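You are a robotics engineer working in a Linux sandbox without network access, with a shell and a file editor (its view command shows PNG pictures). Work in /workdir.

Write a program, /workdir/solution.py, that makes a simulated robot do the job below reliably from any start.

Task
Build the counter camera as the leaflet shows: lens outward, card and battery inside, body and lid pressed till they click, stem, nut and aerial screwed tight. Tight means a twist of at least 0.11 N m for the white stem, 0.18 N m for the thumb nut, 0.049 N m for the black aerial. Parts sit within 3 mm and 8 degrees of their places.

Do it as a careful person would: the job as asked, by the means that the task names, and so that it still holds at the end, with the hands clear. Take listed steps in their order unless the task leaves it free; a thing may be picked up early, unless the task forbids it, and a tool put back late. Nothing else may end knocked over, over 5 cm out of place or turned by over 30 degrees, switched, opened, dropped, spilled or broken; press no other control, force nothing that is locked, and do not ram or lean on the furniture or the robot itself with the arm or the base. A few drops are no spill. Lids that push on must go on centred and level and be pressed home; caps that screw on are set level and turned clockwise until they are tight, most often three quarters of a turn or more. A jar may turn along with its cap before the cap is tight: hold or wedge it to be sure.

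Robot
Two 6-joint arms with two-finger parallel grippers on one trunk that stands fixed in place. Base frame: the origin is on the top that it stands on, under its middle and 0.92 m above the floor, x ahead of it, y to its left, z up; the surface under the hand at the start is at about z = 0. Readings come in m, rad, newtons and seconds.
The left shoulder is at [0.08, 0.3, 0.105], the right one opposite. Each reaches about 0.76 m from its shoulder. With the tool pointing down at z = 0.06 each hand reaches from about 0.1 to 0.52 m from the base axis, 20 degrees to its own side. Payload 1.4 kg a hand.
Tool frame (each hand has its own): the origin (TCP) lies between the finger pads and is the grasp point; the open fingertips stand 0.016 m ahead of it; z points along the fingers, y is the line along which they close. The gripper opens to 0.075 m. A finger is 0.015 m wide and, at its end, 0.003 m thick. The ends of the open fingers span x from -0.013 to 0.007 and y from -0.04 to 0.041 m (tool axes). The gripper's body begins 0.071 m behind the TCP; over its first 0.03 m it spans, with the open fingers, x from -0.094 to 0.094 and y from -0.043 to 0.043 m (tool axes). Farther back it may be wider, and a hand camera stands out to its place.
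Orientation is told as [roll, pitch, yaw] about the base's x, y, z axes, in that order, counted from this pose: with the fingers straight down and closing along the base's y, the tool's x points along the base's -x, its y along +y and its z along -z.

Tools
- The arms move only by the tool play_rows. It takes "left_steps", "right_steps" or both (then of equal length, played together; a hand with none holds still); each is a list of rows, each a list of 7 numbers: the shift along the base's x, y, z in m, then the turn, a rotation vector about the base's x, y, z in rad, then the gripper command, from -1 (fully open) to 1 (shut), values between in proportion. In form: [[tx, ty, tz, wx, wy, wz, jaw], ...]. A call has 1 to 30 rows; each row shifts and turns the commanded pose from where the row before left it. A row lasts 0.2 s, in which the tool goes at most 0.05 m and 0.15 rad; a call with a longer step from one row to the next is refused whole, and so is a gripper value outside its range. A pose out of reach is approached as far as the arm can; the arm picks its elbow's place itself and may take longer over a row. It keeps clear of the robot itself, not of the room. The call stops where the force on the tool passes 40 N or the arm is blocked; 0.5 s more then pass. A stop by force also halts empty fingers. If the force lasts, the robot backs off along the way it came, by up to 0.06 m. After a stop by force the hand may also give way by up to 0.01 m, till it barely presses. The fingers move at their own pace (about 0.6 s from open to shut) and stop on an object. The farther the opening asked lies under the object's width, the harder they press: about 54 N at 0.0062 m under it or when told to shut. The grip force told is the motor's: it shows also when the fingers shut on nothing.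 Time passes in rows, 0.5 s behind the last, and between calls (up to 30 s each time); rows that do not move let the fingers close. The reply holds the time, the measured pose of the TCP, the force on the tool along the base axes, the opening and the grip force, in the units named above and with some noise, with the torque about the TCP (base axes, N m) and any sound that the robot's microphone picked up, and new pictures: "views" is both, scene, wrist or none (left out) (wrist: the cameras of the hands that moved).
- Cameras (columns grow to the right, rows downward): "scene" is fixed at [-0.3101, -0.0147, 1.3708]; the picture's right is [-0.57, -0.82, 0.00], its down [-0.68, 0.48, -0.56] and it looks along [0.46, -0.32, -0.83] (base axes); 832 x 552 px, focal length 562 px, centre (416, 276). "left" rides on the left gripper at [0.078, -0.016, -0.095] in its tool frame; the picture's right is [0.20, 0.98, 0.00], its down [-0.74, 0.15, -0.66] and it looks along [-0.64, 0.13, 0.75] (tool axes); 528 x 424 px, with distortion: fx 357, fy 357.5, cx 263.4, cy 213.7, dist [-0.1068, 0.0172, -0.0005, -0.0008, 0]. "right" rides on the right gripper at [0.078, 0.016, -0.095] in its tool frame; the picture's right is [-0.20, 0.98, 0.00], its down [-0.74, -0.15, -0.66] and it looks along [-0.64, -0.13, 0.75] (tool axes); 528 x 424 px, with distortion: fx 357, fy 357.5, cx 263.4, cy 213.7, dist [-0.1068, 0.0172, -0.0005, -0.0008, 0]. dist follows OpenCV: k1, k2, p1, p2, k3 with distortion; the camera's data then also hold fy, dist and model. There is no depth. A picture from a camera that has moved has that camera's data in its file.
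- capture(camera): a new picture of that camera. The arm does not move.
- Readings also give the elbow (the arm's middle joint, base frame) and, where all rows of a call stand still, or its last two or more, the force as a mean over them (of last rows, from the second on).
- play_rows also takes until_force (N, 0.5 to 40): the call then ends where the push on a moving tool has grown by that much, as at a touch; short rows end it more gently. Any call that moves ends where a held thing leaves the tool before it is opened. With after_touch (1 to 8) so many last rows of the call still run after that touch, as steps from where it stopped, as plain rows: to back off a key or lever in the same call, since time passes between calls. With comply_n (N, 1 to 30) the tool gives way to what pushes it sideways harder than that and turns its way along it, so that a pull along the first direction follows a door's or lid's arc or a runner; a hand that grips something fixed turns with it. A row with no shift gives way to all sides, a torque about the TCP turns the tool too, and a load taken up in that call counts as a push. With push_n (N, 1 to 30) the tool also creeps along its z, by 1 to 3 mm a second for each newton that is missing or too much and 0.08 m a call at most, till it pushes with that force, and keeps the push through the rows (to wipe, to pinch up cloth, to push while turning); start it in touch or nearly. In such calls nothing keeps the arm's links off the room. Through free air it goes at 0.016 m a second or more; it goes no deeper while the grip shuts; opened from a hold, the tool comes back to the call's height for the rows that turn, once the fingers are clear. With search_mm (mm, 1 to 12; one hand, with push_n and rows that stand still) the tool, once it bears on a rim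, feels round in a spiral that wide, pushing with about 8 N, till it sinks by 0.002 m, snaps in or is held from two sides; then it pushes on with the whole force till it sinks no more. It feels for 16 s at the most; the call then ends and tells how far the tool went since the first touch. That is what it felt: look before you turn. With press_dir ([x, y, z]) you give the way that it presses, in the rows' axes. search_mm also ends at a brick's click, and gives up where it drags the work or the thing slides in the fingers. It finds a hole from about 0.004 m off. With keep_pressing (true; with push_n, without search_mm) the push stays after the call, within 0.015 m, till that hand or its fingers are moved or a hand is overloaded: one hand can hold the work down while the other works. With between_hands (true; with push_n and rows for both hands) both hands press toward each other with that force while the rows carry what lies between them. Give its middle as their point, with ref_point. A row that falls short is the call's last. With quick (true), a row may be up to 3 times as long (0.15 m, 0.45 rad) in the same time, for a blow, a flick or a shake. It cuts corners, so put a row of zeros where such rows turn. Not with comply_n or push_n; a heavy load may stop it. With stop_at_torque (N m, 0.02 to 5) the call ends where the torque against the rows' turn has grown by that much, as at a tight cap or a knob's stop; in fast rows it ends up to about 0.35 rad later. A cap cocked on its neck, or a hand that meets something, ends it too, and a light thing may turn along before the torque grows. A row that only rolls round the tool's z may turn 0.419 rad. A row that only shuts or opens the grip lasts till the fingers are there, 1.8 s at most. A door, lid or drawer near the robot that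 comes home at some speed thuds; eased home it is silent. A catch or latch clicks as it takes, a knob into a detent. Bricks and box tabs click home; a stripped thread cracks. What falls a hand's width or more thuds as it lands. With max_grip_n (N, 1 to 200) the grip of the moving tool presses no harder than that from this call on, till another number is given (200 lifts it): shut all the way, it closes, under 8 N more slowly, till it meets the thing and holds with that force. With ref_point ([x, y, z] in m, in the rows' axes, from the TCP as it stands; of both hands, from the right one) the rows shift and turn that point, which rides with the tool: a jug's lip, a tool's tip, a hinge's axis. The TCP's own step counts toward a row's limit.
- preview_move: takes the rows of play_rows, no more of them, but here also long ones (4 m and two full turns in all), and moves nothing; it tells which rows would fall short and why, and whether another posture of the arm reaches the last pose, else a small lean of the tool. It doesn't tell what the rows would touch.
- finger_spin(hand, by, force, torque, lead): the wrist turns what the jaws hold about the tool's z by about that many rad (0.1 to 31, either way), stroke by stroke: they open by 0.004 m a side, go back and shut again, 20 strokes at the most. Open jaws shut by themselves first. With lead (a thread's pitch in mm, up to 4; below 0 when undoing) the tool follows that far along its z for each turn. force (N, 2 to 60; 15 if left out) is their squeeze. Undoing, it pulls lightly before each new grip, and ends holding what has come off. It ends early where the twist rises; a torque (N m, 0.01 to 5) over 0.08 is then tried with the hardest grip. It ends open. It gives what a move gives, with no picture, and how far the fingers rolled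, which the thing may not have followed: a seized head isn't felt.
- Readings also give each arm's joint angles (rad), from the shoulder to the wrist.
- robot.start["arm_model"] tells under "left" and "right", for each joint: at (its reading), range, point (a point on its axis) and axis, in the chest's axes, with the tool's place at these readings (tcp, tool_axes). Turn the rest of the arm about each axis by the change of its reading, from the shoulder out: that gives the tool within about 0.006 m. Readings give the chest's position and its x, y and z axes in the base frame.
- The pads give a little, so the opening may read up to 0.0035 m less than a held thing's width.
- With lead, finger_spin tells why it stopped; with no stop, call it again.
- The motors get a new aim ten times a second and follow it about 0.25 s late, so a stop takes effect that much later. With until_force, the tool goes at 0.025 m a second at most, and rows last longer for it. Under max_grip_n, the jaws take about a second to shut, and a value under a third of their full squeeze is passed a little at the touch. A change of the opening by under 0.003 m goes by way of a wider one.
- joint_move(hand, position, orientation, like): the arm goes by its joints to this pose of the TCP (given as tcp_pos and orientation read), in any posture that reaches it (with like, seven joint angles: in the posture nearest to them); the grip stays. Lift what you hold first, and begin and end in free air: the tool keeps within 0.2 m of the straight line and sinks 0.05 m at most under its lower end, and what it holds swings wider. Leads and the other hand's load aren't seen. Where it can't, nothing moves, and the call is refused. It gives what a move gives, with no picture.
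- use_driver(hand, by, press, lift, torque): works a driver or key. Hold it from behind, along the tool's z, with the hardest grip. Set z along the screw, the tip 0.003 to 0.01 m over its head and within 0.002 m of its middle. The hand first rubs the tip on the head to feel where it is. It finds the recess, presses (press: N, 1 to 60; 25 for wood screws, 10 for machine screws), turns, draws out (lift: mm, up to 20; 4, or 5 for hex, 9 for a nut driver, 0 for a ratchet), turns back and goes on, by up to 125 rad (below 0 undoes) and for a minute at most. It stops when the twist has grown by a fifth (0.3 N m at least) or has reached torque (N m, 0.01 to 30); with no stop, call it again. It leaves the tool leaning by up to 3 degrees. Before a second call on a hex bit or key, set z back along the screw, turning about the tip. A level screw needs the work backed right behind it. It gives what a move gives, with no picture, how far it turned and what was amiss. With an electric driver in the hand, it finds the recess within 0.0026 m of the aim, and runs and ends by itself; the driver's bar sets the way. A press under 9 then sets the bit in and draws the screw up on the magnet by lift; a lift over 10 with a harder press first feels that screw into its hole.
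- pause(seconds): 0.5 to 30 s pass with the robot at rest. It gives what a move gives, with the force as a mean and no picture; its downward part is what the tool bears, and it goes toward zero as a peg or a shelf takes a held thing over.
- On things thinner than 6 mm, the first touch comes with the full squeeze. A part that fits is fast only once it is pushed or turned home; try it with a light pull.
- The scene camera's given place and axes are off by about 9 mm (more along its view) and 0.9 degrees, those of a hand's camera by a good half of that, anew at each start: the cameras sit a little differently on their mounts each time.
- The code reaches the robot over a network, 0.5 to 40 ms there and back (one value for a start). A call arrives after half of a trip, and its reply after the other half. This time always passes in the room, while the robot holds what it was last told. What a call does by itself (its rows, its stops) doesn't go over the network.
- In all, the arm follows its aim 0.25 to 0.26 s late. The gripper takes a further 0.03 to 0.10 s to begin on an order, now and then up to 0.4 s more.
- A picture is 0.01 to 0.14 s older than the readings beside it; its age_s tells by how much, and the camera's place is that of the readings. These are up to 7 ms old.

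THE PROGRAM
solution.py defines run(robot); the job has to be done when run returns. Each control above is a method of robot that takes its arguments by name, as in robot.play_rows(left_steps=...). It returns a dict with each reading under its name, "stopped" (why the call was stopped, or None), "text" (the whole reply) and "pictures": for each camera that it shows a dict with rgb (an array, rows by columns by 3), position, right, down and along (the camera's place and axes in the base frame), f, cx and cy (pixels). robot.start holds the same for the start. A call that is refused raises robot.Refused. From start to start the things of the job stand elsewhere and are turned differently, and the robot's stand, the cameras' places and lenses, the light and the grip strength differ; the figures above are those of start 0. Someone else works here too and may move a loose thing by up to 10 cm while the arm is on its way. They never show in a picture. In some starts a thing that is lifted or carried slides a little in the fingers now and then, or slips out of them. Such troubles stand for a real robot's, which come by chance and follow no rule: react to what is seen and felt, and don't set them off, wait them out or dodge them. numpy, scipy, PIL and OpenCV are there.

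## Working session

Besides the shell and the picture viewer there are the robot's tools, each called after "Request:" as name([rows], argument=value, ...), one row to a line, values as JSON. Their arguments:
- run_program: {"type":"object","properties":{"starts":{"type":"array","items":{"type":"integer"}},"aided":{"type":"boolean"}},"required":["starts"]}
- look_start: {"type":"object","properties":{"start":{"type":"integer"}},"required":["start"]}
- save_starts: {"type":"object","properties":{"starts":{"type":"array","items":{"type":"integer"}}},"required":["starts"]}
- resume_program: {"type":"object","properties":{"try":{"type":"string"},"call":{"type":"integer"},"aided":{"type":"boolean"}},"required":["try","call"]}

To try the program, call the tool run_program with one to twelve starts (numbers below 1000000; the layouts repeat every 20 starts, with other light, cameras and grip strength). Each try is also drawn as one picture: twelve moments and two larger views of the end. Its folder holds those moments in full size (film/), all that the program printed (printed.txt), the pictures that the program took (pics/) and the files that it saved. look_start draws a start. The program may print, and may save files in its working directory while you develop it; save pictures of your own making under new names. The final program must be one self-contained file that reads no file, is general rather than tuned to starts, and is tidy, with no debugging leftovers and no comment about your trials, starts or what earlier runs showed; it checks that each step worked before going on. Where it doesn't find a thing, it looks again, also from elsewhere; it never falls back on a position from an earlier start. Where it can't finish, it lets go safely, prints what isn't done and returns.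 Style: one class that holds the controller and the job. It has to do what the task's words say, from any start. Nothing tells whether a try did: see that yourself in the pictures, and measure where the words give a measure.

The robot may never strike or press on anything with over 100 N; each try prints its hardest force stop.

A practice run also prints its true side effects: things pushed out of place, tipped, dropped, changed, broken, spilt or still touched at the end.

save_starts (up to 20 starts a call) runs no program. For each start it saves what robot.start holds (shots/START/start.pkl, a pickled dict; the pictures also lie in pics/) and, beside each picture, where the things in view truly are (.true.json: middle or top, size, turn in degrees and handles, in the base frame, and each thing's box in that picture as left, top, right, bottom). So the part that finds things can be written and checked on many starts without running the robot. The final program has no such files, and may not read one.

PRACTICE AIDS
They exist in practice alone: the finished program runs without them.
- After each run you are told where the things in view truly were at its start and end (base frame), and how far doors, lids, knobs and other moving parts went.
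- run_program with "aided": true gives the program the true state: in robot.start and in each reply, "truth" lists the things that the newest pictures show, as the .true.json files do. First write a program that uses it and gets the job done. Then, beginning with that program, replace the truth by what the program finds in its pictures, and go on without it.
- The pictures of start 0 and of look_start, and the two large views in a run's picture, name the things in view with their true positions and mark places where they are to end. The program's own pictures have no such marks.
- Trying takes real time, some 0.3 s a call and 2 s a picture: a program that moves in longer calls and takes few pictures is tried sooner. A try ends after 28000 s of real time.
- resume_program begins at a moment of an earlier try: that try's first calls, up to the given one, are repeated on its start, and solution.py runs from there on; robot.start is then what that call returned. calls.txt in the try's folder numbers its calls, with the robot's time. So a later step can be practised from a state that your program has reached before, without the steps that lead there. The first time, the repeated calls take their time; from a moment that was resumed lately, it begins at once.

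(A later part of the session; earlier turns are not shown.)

View /workdir/v/s0crop.png

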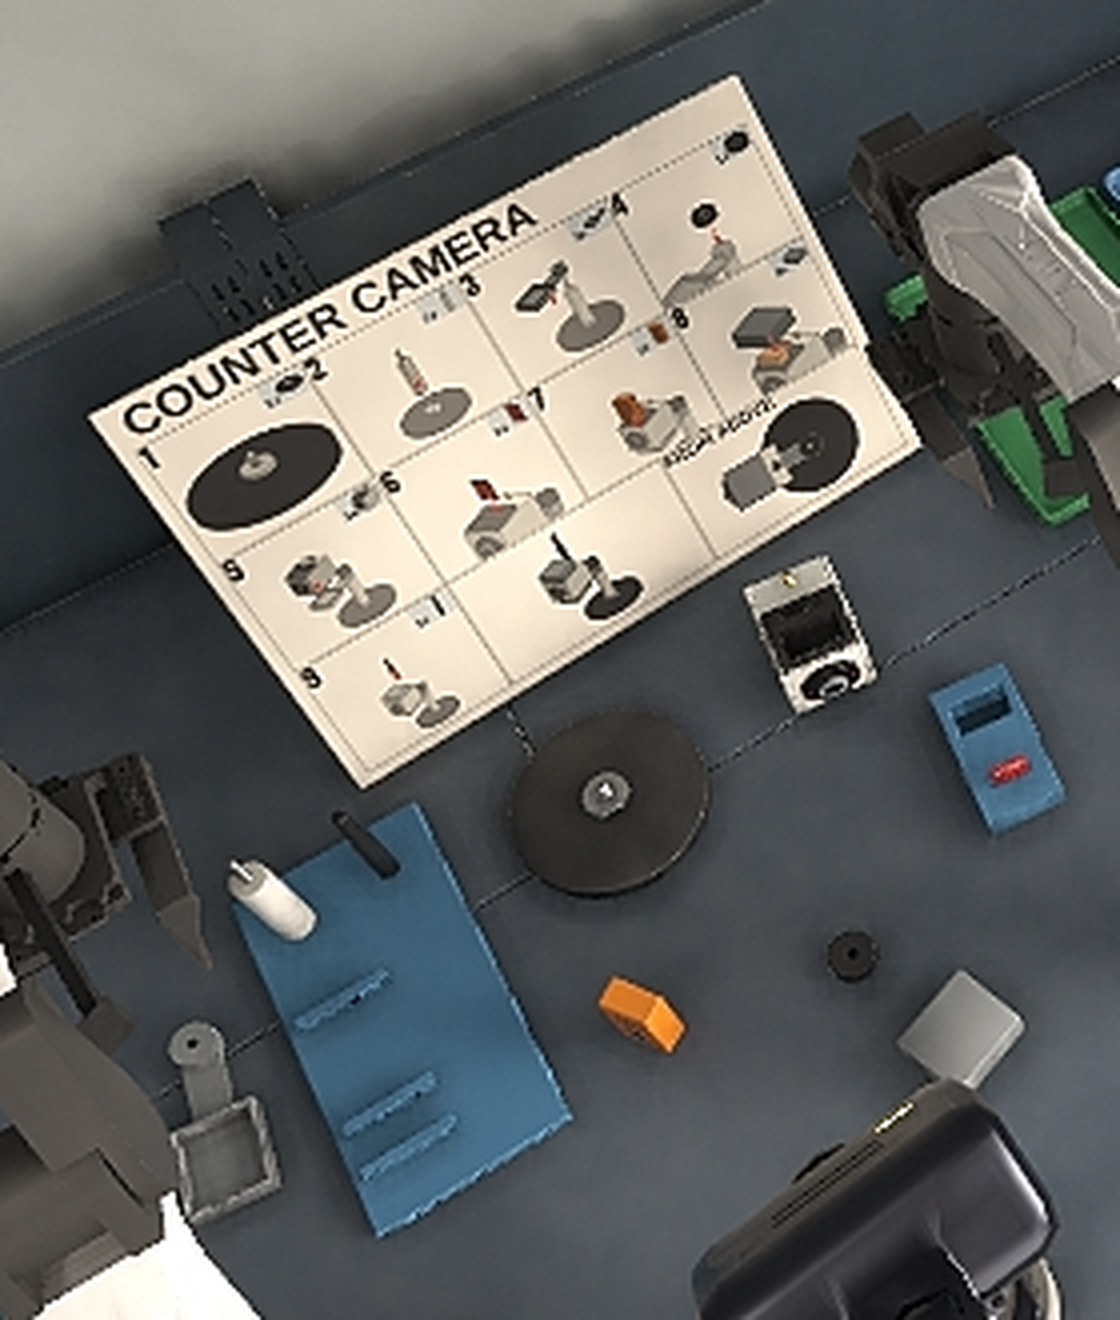

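View /workdir/v/scenes0.png

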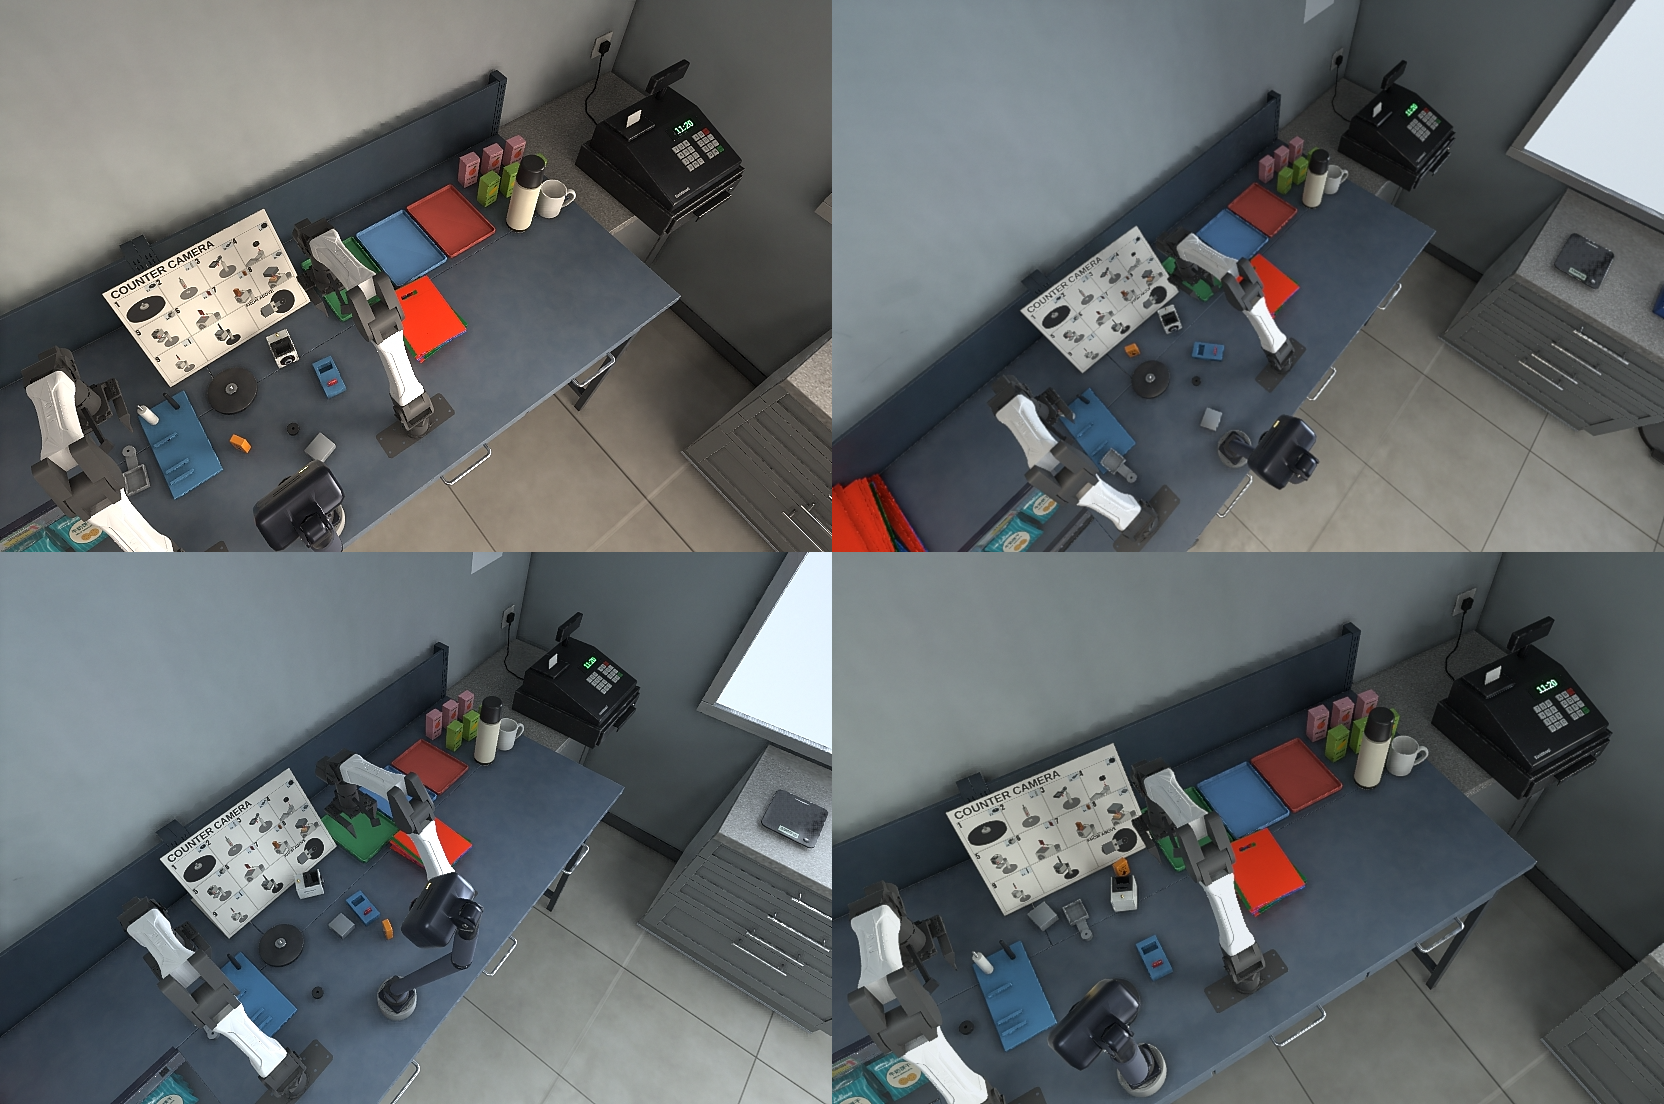

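```bash
cd /workdir; cat > common.py <<'E'
import json,pickle,numpy as np,cv2
def load(s): return pickle.load(open(f'/workdir/shots/{s}/start.pkl','rb'))
def truth(s):
    T={}
    for c in ['scene','left','right']:
        for t in json.load(open(f'/workdir/shots/{s}/pics/000_{c}.true.json'))['things']:
            T.setdefault(t['name'],t)
    return T
def proj(p,X):
    X=np.asarray(X,float)-p['position']
    x=X@np.asarray(p['right']);y=X@np.asarray(p['down']);z=X@np.asarray(p['along'])
    x=x/z;y=y/z
    if 'dist' in p:
        k1,k2,p1,p2,k3=p['dist'];r=x*x+y*y;g=1+k1*r+k2*r*r+k3*r**3
        x,y=x*g+2*p1*x*y+p2*(r+2*x*x),y*g+p1*(r+2*y*y)+2*p2*x*y
    return np.stack([p['cx']+p['f']*x,p['cy']+p.get('fy',p['f'])*y],-1)
def ortho(p,z=0.0,x0=-0.05,x1=0.65,y0=-0.45,y1=0.55,res=0.001):
    xs=np.arange(x1,x0,-res);ys=np.arange(y1,y0,-res)
    G=np.stack(np.broadcast_arrays(xs[:,None],ys[None,:],z),-1)
    uv=proj(p,G).astype(np.float32)
    return cv2.remap(p['rgb'],uv[...,0],uv[...,1],cv2.INTER_CUBIC)
E
python3 -c "
from common import *
from PIL import Image
for k in range(4):
    M=Image.new('RGB',(1666,1749))
    for j in range(6):
        s=k*6+j
        if s>19: break
        p=load(s)['pictures']['scene']
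        print(s,p['position'],p['f'])
        M.paste(Image.fromarray(ortho(p,res=0.0012)),((j%2)*833,(j//2)*583))
    M.save(f'v/ortho{k}.png')
"
```

```text
0 [-0.3101 -0.0147  1.3708] 561.7
1 [-0.1343  0.1038  1.3312] 408.0
2 [-0.287   0.2583  1.2433] 466.2
3 [-0.4008 -0.0268  1.3434] 600.3
4 [-0.4866  0.1634  1.1765] 590.1
5 [-0.1808  0.7913  1.3694] 526.2
6 [-0.3501  0.078   1.3242] 502.1
7 [-0.571  0.818  0.725] 758.3
8 [-0.297   0.1164  1.324 ] 540.7
9 [-0.6643  0.3502  1.3938] 731.3
10 [-0.2948  0.6043  1.3725] 540.2
11 [-0.3106  0.3007  1.074 ] 542.6
12 [-0.5584  0.2875  0.9538] 589.1
13 [-0.8253  0.9022  1.2856] 758.3
14 [-0.5366  0.6206  1.2726] 717.4
15 [-0.6077  0.4376  1.4009] 646.1
16 [-0.6072  0.1944  0.917 ] 586.6
17 [-0.3548  0.0485  1.3075] 558.2
18 [-0.3638 -0.0063  1.3803] 545.6
19 [-0.0357  0.6467  0.9405] 428.1
```

View /workdir/v/ortho1.png

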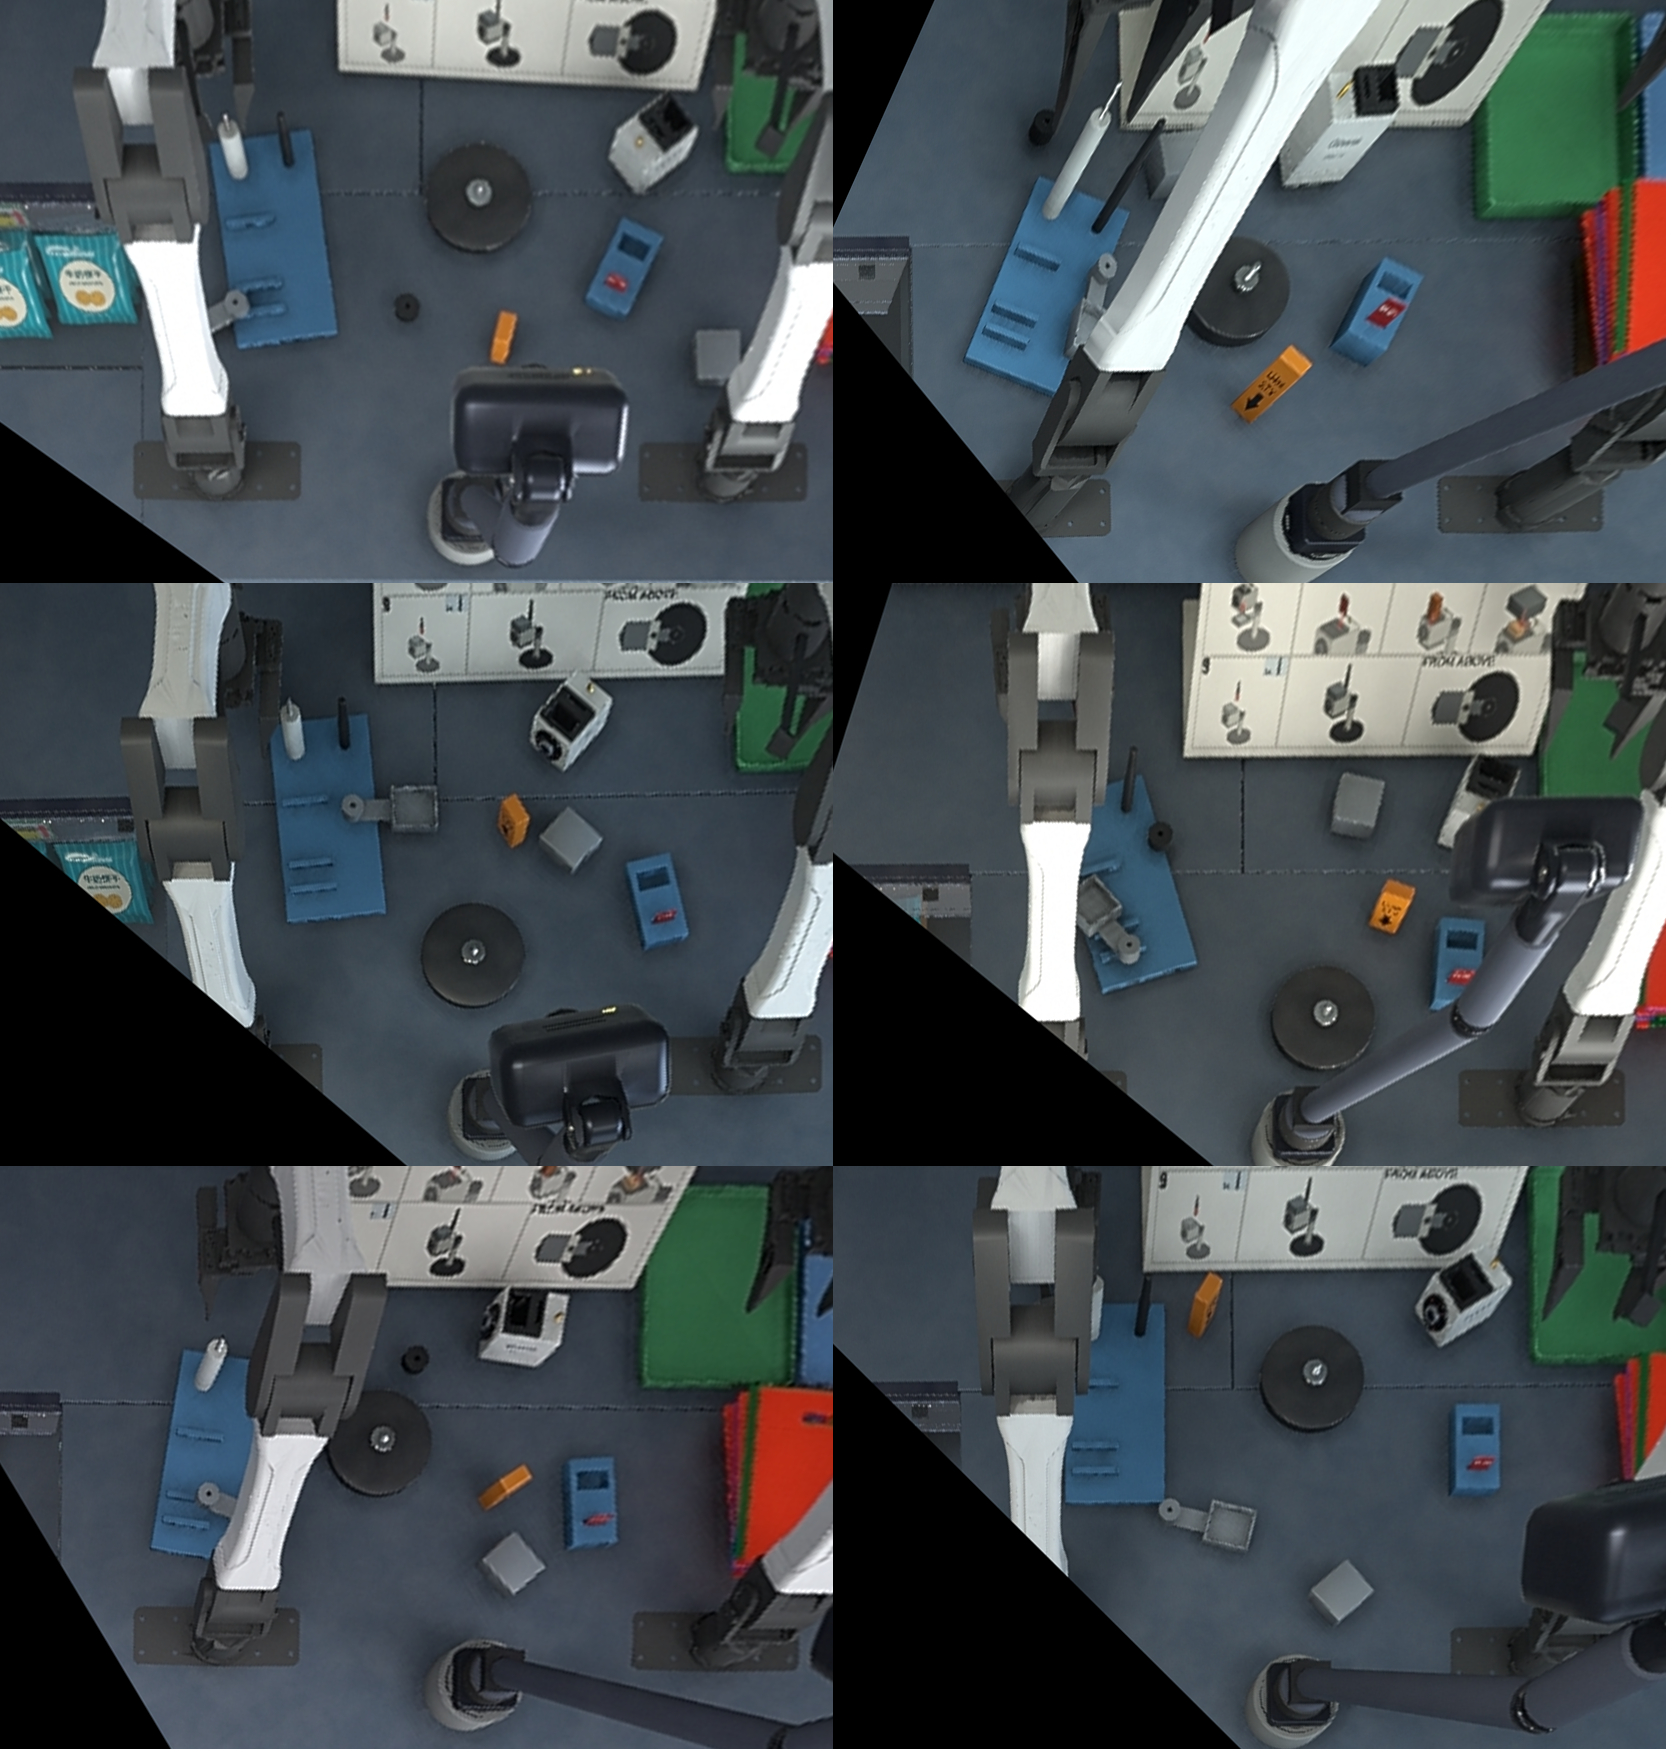

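```bash
cd /workdir; cat > solution.py <<'E'
import numpy as np, pickle, os, time, sys
from scipy.spatial.transform import Rotation as Rot
R0=np.diag([-1.,1,-1])
def Rof(rpy): return Rot.from_euler('xyz',rpy).as_matrix()@R0
class X:
    def __init__(s,robot):
        s.r=robot; s.last=robot.start; s.log=[('start',None,robot.start)]
        s.cmd={h:(np.array(s.last[h+'_tcp_pos']),Rof(s.last[h+'_orientation'])) for h in('left','right')}
        s.jaw={'left':-1,'right':-1}
    def call(s,n,**k):
        t=time.time()
        r=getattr(s.r,n)(**k); s.log.append((n,k,r))
        if 'left_tcp_pos' in r: s.last=r
        print(n,round(time.time()-t,2),r.get('stopped'))
        return r
    def move(s,h,p,rpy,jaw=None,views='none'):
        if jaw is not None: s.jaw[h]=jaw
        p0,Ra=s.cmd[h]; R=Rof(rpy); d=np.array(p)-p0; w=Rot.from_matrix(R@Ra.T).as_rotvec()
        n=int(max(1,np.ceil(np.linalg.norm(d)/0.03),np.ceil(np.linalg.norm(w)/0.12)))
        rows=[[*(d/n),*(w/n),s.jaw[h]]]*n+[[0,0,0,0,0,0,s.jaw[h]]]*2
        rows=[[float(x) for x in r] for r in rows]
        r=s.call('play_rows',**{h+'_steps':rows},views=views)
        s.cmd[h]=(np.array(p,float),R)
        print(h,'cmd',p,rpy,'got',r[h+'_tcp_pos'],r[h+'_orientation'],r[h+'_contact_force'],r[h+'_joint angles'])
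        return r
def run(robot):
    print(os.getcwd(),os.listdir('.'),os.path.exists('/workdir/common.py'),sys.version,os.cpu_count())
    print([a for a in dir(robot) if not a.startswith('_')])
    x=X(robot)
    print(robot.start.keys())
    x.move('right',[0.40,-0.296,0.22],[0,0,0])
    r=x.move('right',[0.48,-0.13,0.2],[0,0,0],views='wrist')
    print(r['text']); print(r.keys()); print(r.get('truth'))
    x.move('right',[0.52,-0.13,0.16],[0,0,0],views='wrist')
    x.move('right',[0.52,-0.03,0.16],[0,0,0],views='wrist')
    x.move('right',[0.52,0.06,0.16],[0,0,0],views='wrist')
    x.move('right',[0.56,0.06,0.24],[0,-0.3,0],views='wrist')
    x.move('right',[0.56,-0.03,0.24],[0,-0.3,0],views='wrist')
    x.move('right',[0.56,-0.13,0.24],[0,-0.3,0],views='wrist')
    x.move('right',[0.40,-0.13,0.2],[0,0,0],views='wrist')
    x.move('right',[0.40,-0.13,0.11],[0,0.3,0],views='wrist')
    x.move('right',[0.30,-0.18,0.09],[0,0.3,0],views='wrist')
    x.move('right',[0.30,-0.05,0.12],[0,0.3,0],views='wrist')
    r=x.call('capture',camera='scene'); print(r['text'],r.keys())
    r=x.call('preview_move',right_steps=[[0,0.3,0,0,0,0,-1]]); print(r)
    pickle.dump(x.log,open('log.pkl','wb'))
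E
```

```text
(no output)
```

Request:
run_program(starts=[0], aided=true)

```text
start 0: the program ran to its end; ended at 18 s after 14 calls; force stops 1, the hardest at 40 N; side effects: small red was pushed out of place; picture: runs/002_start0/film.png
truly, at the start (base frame, m): round black foot middle [0.399, 0.032, 0.017], turned -63.0 degrees; grey arm middle [0.355, 0.307, 0.007], turned -98.0 degrees; red memory card middle [0.264, -0.184, 0.024], turned -98.0 degrees; orange battery middle [0.255, 0.074, 0.029], turned 33.0 degrees; white stem middle [0.438, 0.224, 0.059], turned -90.0 degrees; thumb nut middle [0.221, -0.046, 0.008], turned 156.0 degrees; white camera body middle [0.414, -0.125, 0.036], turned -98.0 degrees; grey lid middle [0.141, -0.076, 0.012], turned 108.0 degrees; black aerial middle [0.438, 0.164, 0.052], turned -90.0 degrees; blue parts board middle [0.353, 0.195, 0.01], turned -90.0 degrees; blue parts block middle [0.289, -0.188, 0.01], turned -98.0 degrees; green tray middle [0.527, -0.387, 0.008], turned -90.0 degrees; small green bag middle [0.298, -0.47, 0.049], its own corners [[0.194, -0.388, 0.049], [0.184, -0.538, 0.049], [0.384, -0.551, 0.048], [0.394, -0.401, 0.048]], 100% lying open; small red bag middle [0.296, -0.467, 0.045], its own corners [[0.187, -0.392, 0.044], [0.186, -0.542, 0.045], [0.386, -0.542, 0.044], [0.387, -0.392, 0.044]], 100% lying open; small red bag middle [0.297, -0.469, 0.041], its own corners [[0.187, -0.394, 0.041], [0.188, -0.544, 0.041], [0.388, -0.544, 0.04], [0.387, -0.394, 0.04]], 100% lying open; small blue bag middle [0.294, -0.468, 0.037], its own corners [[0.185, -0.394, 0.037], [0.185, -0.544, 0.036], [0.385, -0.543, 0.036], [0.385, -0.393, 0.036]], 100% lying open
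truly, at the end (base frame, m): round black foot middle [0.399, 0.032, 0.017], turned -63.0 degrees; grey arm middle [0.355, 0.307, 0.007], turned -98.0 degrees; red memory card middle [0.264, -0.184, 0.024], turned -98.0 degrees; orange battery middle [0.255, 0.074, 0.029], turned 33.0 degrees; white stem middle [0.438, 0.224, 0.059], turned -90.0 degrees; thumb nut middle [0.221, -0.046, 0.008], turned 156.0 degrees; white camera body middle [0.414, -0.125, 0.036], turned -98.0 degrees; grey lid middle [0.141, -0.076, 0.012], turned 108.0 degrees; black aerial middle [0.438, 0.164, 0.052], turned -90.0 degrees; blue parts block middle [0.289, -0.188, 0.01], turned -98.0 degrees; blue parts board middle [0.353, 0.195, 0.01], turned -90.0 degrees; small green bag middle [0.257, -0.472, 0.048], its own corners [[0.154, -0.389, 0.041], [0.141, -0.538, 0.048], [0.341, -0.555, 0.049], [0.353, -0.405, 0.045]], 100% lying open; small red bag middle [0.239, -0.473, 0.05], its own corners [[0.134, -0.392, 0.043], [0.125, -0.541, 0.05], [0.325, -0.553, 0.051], [0.333, -0.403, 0.047]], 100% lying open; small blue bag middle [0.269, -0.524, 0.047], its own corners [[0.166, -0.441, 0.045], [0.154, -0.59, 0.046], [0.353, -0.606, 0.047], [0.366, -0.457, 0.047]], 100% lying open; small green bag middle [0.269, -0.527, 0.043], its own corners [[0.156, -0.457, 0.042], [0.163, -0.607, 0.042], [0.363, -0.597, 0.043], [0.356, -0.448, 0.042]], 100% lying open; small blue bag middle [0.267, -0.528, 0.039], its own corners [[0.166, -0.442, 0.038], [0.15, -0.592, 0.038], [0.349, -0.612, 0.038], [0.365, -0.463, 0.039]], 100% lying open
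'tilt': 0, 'foot_top_z': [0.008, 0.109]}, {'name': 'thumb nut', 'centre': [0.221, -0.046, 0.008], 'size': [0.03, 0.03, 0.015], 'yaw': 156.0, 'tilt': 0, 'foot_top_z': [0.0, 0.015]}, {'name': 'white camera body', 'centre': [0.414, -0.125, 0.036], 'size': [0.056, 0.076, 0.072], 'yaw': -98.0, 'tilt': 0, 'foot_top_z': [0.0, 0.072]}, {'name': 'grey lid', 'centre': [0.141, -0.076, 0.012], 'size': [0.056, 0.05, 0.023], 'yaw': 108.0, 'tilt': 0, 'foot_top_z': [0.0, 0.023]}, {'name': 'black aerial', 'centre': [0.438, 0.164, 0.052], 'size': [0.014, 0.014, 0.088], 'yaw': -90.0, 'tilt': 0, 'foot_top_z': [0.008, 0.096]}, {'name': 'blue parts block', 'centre': [0.289, -0.188, 0.01], 'size': [0.052, 0.1, 0.02], 'yaw': -98.0, 'tilt': 0, 'foot_top_z': [0.0, 0.02]}, {'name': 'blue parts board', 'centre': [0.353, 0.195, 0.01], 'size': [0.12, 0.24, 0.02], 'yaw': -90.0, 'tilt': 0, 'foot_top_z': [0.0, 0.02]}, {'name': 'small green bag', 'centre': [0.257, -0.472, 0.048], 'corners': [[0.353, -0.405, 0.045], [0.154, -0.389, 0.041], [0.141, -0.538, 0.048], [0.341, -0.555, 0.049]], 'top_z': 0.049, 'own_corners': [[0.154, -0.389, 0.041], [0.141, -0.538, 0.048], [0.341, -0.555, 0.049], [0.353, -0.405, 0.045]], 'lies_open': 1.0}, {'name': 'small red bag', 'centre': [0.239, -0.473, 0.05], 'corners': [[0.333, -0.403, 0.047], [0.134, -0.392, 0.043], [0.125, -0.541, 0.05], [0.325, -0.553, 0.051]], 'top_z': 0.052, 'own_corners': [[0.134, -0.392, 0.043], [0.125, -0.541, 0.05], [0.325, -0.553, 0.051], [0.333, -0.403, 0.047]], 'lies_open': 1.0}, {'name': 'small blue bag', 'centre': [0.269, -0.524, 0.047], 'corners': [[0.366, -0.457, 0.047], [0.166, -0.441, 0.045], [0.154, -0.59, 0.046], [0.353, -0.606, 0.047]], 'top_z': 0.047, 'own_corners': [[0.166, -0.441, 0.045], [0.154, -0.59, 0.046], [0.353, -0.606, 0.047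], [0.366, -0.457, 0.047]], 'lies_open': 1.0}, {'name': 'small green bag', 'centre': [0.269, -0.527, 0.043], 'corners': [[0.363, -0.597, 0.043], [0.356, -0.448, 0.042], [0.156, -0.457, 0.042], [0.163, -0.607, 0.042]], 'top_z': 0.043, 'own_corners': [[0.156, -0.457, 0.042], [0.163, -0.607, 0.042], [0.363, -0.597, 0.043], [0.356, -0.448, 0.042]], 'lies_open': 1.0}, {'name': 'small blue bag', 'centre': [0.267, -0.528, 0.039], 'corners': [[0.365, -0.463, 0.039], [0.166, -0.442, 0.038], [0.15, -0.592, 0.038], [0.349, -0.612, 0.038]], 'top_z': 0.039, 'own_corners': [[0.166, -0.442, 0.038], [0.15, -0.592, 0.038], [0.349, -0.612, 0.038], [0.365, -0.463, 0.039]], 'lies_open': 1.0}], 'pictures': {}}
```

```bash
cd /workdir; ls -R runs/002_start0 | head -70; cut -c1-330 runs/002_start0/printed.txt; cat runs/002_start0/calls.txt | cut -c1-200
```

```text
runs/002_start0:
calls.txt
film
film.png
log.pkl
pics
printed.txt
solution.py

runs/002_start0/film:
00_0s.png
01_0s.png
02_5s.png
03_5s.png
04_10s.png
05_10s.png
06_16s.png
07_16s.png
08_18s.png
09_18s.png
10_18s.png
11_18s.png

runs/002_start0/pics:
000_left.json
000_left.png
000_right.json
000_right.png
000_scene.json
000_scene.png
002_right.json
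002_right.png
003_right.json
003_right.png
004_right.json
004_right.png
006_right.json
006_right.png
007_right.json
007_right.png
008_right.json
008_right.png
009_right.json
009_right.png
011_right.json
011_right.png
012_right.json
012_right.png
013_right.json
013_right.png
015_right.json
015_right.png
016_scene.json
016_scene.png
/workdir/runs/002_start0 ['.link', 'solution.py', 'printed.txt', 'pics'] True 3.13.15 (main, Aug  5 2026, 12:25:43) [GCC 15.3.0] 2
['Refused', 'start']
dict_keys(['stopped', 'text', 't', 'left_tcp_pos', 'left_orientation', 'left_contact_force', 'left_torque', 'left_width', 'left_gripper_force', 'left_joint angles', 'left_elbow', 'right_tcp_pos', 'right_orientation', 'right_contact_force', 'right_torque', 'right_width', 'right_gripper_force', 'right_joint angles', 'right_elbow',
play_rows 1.62 None
right cmd [0.4, -0.296, 0.22] [0, 0, 0] got [0.3992, -0.2965, 0.1454] [0.0, 0.018, 0.004] [0.2, -0.3, -0.2] [0.009, 0.468, 0.0, 1.168, 1.524, 1.571, 0.005]
play_rows 2.68 None
right cmd [0.48, -0.13, 0.2] [0, 0, 0] got [0.4113, -0.2666, 0.1417] [0.002, 0.012, 0.004] [-1.1, -0.3, -0.8] [0.084, 0.522, 0.0, 1.1, 1.532, 1.567, 0.08]
t: 1.9
left_tcp_pos: [0.3984, 0.296, 0.1123]
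left_orientation: [-0.005, 0.019, 0.0]
left_contact_force: [0.3, -0.8, 0.7]
left_torque: [0.01, 0.0, -0.02]
left_width: 0.0751
left_gripper_force: 0.1
left_joint angles: [0.009, 0.452, 0.0, 1.323, 1.386, 1.566, 0.007]
left_elbow: [0.1939, 0.3003, 0.3444]
right_tcp_pos: [0.4113, -0.2666, 0.1417]
right_orientation: [0.002, 0.012, 0.004]
right_contact_force: [-1.1, -0.3, -0.8]
right_torque: [0.0, -0.02, -0.01]
right_width: 0.0751
right_gripper_force: 0.0
right_joint angles: [0.084, 0.522, 0.0, 1.1, 1.532, 1.567, 0.08]
right_elbow: [0.2119, -0.2876, 0.3342]
right hand out of reach, approached as far as the arm can: row 2 (row 2: joint 4 at its end (1 is at the shoulder); short by 0.018 m and 0.0 rad)
right joints allow a turn about the tool's z of: [1.92, -2.269]
chest position: [0.0003, 0.0, 0.1048]
chest axes: [[1.0, 0.0, 0.0], [0.0, 1.0, 0.0], [0.0, 0.0, 1.0]]
dict_keys(['stopped', 'text', 't', 'left_tcp_pos', 'left_orientation', 'left_contact_force', 'left_torque', 'left_width', 'left_gripper_force', 'left_joint angles', 'left_elbow', 'right_tcp_pos', 'right_orientation', 'right_contact_force', 'right_torque', 'right_width', 'right_gripper_force', 'right_joint angles', 'right_elbow',
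[{'name': 'round black foot', 'centre': [0.399, 0.032, 0.017], 'size': [0.124, 0.124, 0.034], 'yaw': -63.0, 'tilt': 0, 'foot_top_z': [0.0, 0.034]}, {'name': 'grey arm', 'centre': [0.355, 0.307, 0.007], 'size': [0.049, 0.114, 0.014], 'yaw': -98.0, 'tilt': 0, 'foot_top_z': [0.0, 0.014]}, {'name': 'red memory card', 'centre': [0.26
play_rows 3.14 None
right cmd [0.52, -0.13, 0.16] [0, 0, 0] got [0.4512, -0.2645, 0.1002] [0.002, 0.016, 0.0] [-1.7, -1.1, -1.1] [0.08, 0.702, 0.0, 0.979, 1.477, 1.567, 0.08]
play_rows 3.28 None
right cmd [0.52, -0.03, 0.16] [0, 0, 0] got [0.4512, -0.1659, 0.0984] [0.005, 0.006, 0.005] [-0.3, 0.1, 0.4] [0.297, 0.798, 0.0, 0.817, 1.531, 1.564, 0.291]
play_rows 2.39 None
right cmd [0.52, 0.06, 0.16] [0, 0, 0] got [0.4512, -0.166, 0.0984] [0.005, 0.006, 0.005] [0.5, -0.4, 1.1] [0.297, 0.798, 0.0, 0.817, 1.531, 1.564, 0.291]
play_rows 2.53 None
right cmd [0.56, 0.06, 0.24] [0, -0.3, 0] got [0.4806, -0.1683, 0.1579] [0.01, -0.225, -0.003] [5.6, 1.7, 2.9] [0.297, 0.749, 0.0, 0.641, 1.534, 1.627, 0.293]
play_rows 3.09 None
right cmd [0.56, -0.03, 0.24] [0, -0.3, 0] got [0.4819, -0.2557, 0.1568] [0.002, -0.221, 0.002] [1.6, 0.1, 0.6] [0.103, 0.632, 0.0, 0.843, 1.445, 1.59, 0.099]
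play_rows 3.5 None
right cmd [0.56, -0.13, 0.24] [0, -0.3, 0] got [0.4804, -0.3561, 0.1614] [0.004, -0.232, 0.002] [-1.7, -0.1, -1.4] [-0.133, 0.625, 0.0, 0.836, 1.45, 1.538, -0.129]
play_rows 4.52 None
right cmd [0.4, -0.13, 0.2] [0, 0, 0] got [0.3196, -0.3538, 0.1206] [0.009, 0.071, -0.002] [-0.3, 0.1, -0.3] [-0.175, 0.204, 0.0, 1.632, 1.377, 1.574, -0.173]
play_rows 14.39 None
right cmd [0.4, -0.13, 0.11] [0, 0.3, 0] got [0.3176, -0.3542, 0.0364] [0.015, 0.366, 0.002] [-1.9, 1.8, 2.6] [-0.155, 0.527, 0.0, 1.641, 1.339, 1.613, -0.148]
play_rows 18.61 stopped in row 5 (right hand): the force on the tool passed its limit at 40 N (the readings are from after the stop); the commanded pose is now the measured one
right cmd [0.3, -0.18, 0.09] [0, 0.3, 0] got [0.259, -0.3862, 0.0194] [0.025, 0.323, 0.005] [-0.9, 1.0, -0.7] [-0.297, 0.34, 0.0, 1.969, 1.148, 1.642, -0.286]
play_rows 12.92 None
right cmd [0.3, -0.05, 0.12] [0, 0.3, 0] got [0.2578, -0.2587, 0.047] [0.012, 0.333, 0.005] [-0.2, -0.3, -0.5] [0.134, 0.264, 0.0, 1.957, 1.251, 1.517, 0.122]
capture 1.63 None
taken dict_keys(['stopped', 'text', 'taken', 'truth', 'pictures'])
preview_move 0.24 None
{'stopped': None, 'text': 'every row is in reach', 'every row is in reach': '', 'truth': [{'name': 'round black foot', 'centre': [0.399, 0.032, 0.017], 'size': [0.124, 0.124, 0.034], 'yaw': -63.0, 'tilt': 0, 'foot_top_z': [0.0, 0.034]}, {'name': 'grey arm', 'centre': [0.355, 0.307, 0.007], 'size': [0.049, 0.114, 0.014], 'yaw': -
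1 1.0 s play_rows
2 1.9 s play_rows
3 3.3 s play_rows
4 5.0 s play_rows
5 5.8 s play_rows
6 7.0 s play_rows
7 8.5 s play_rows
8 10.3 s play_rows
9 12.4 s play_rows
10 14.2 s play_rows
11 15.6 s play_rows
12 17.6 s play_rows
13 17.6 s capture
14 17.7 s preview_move
```

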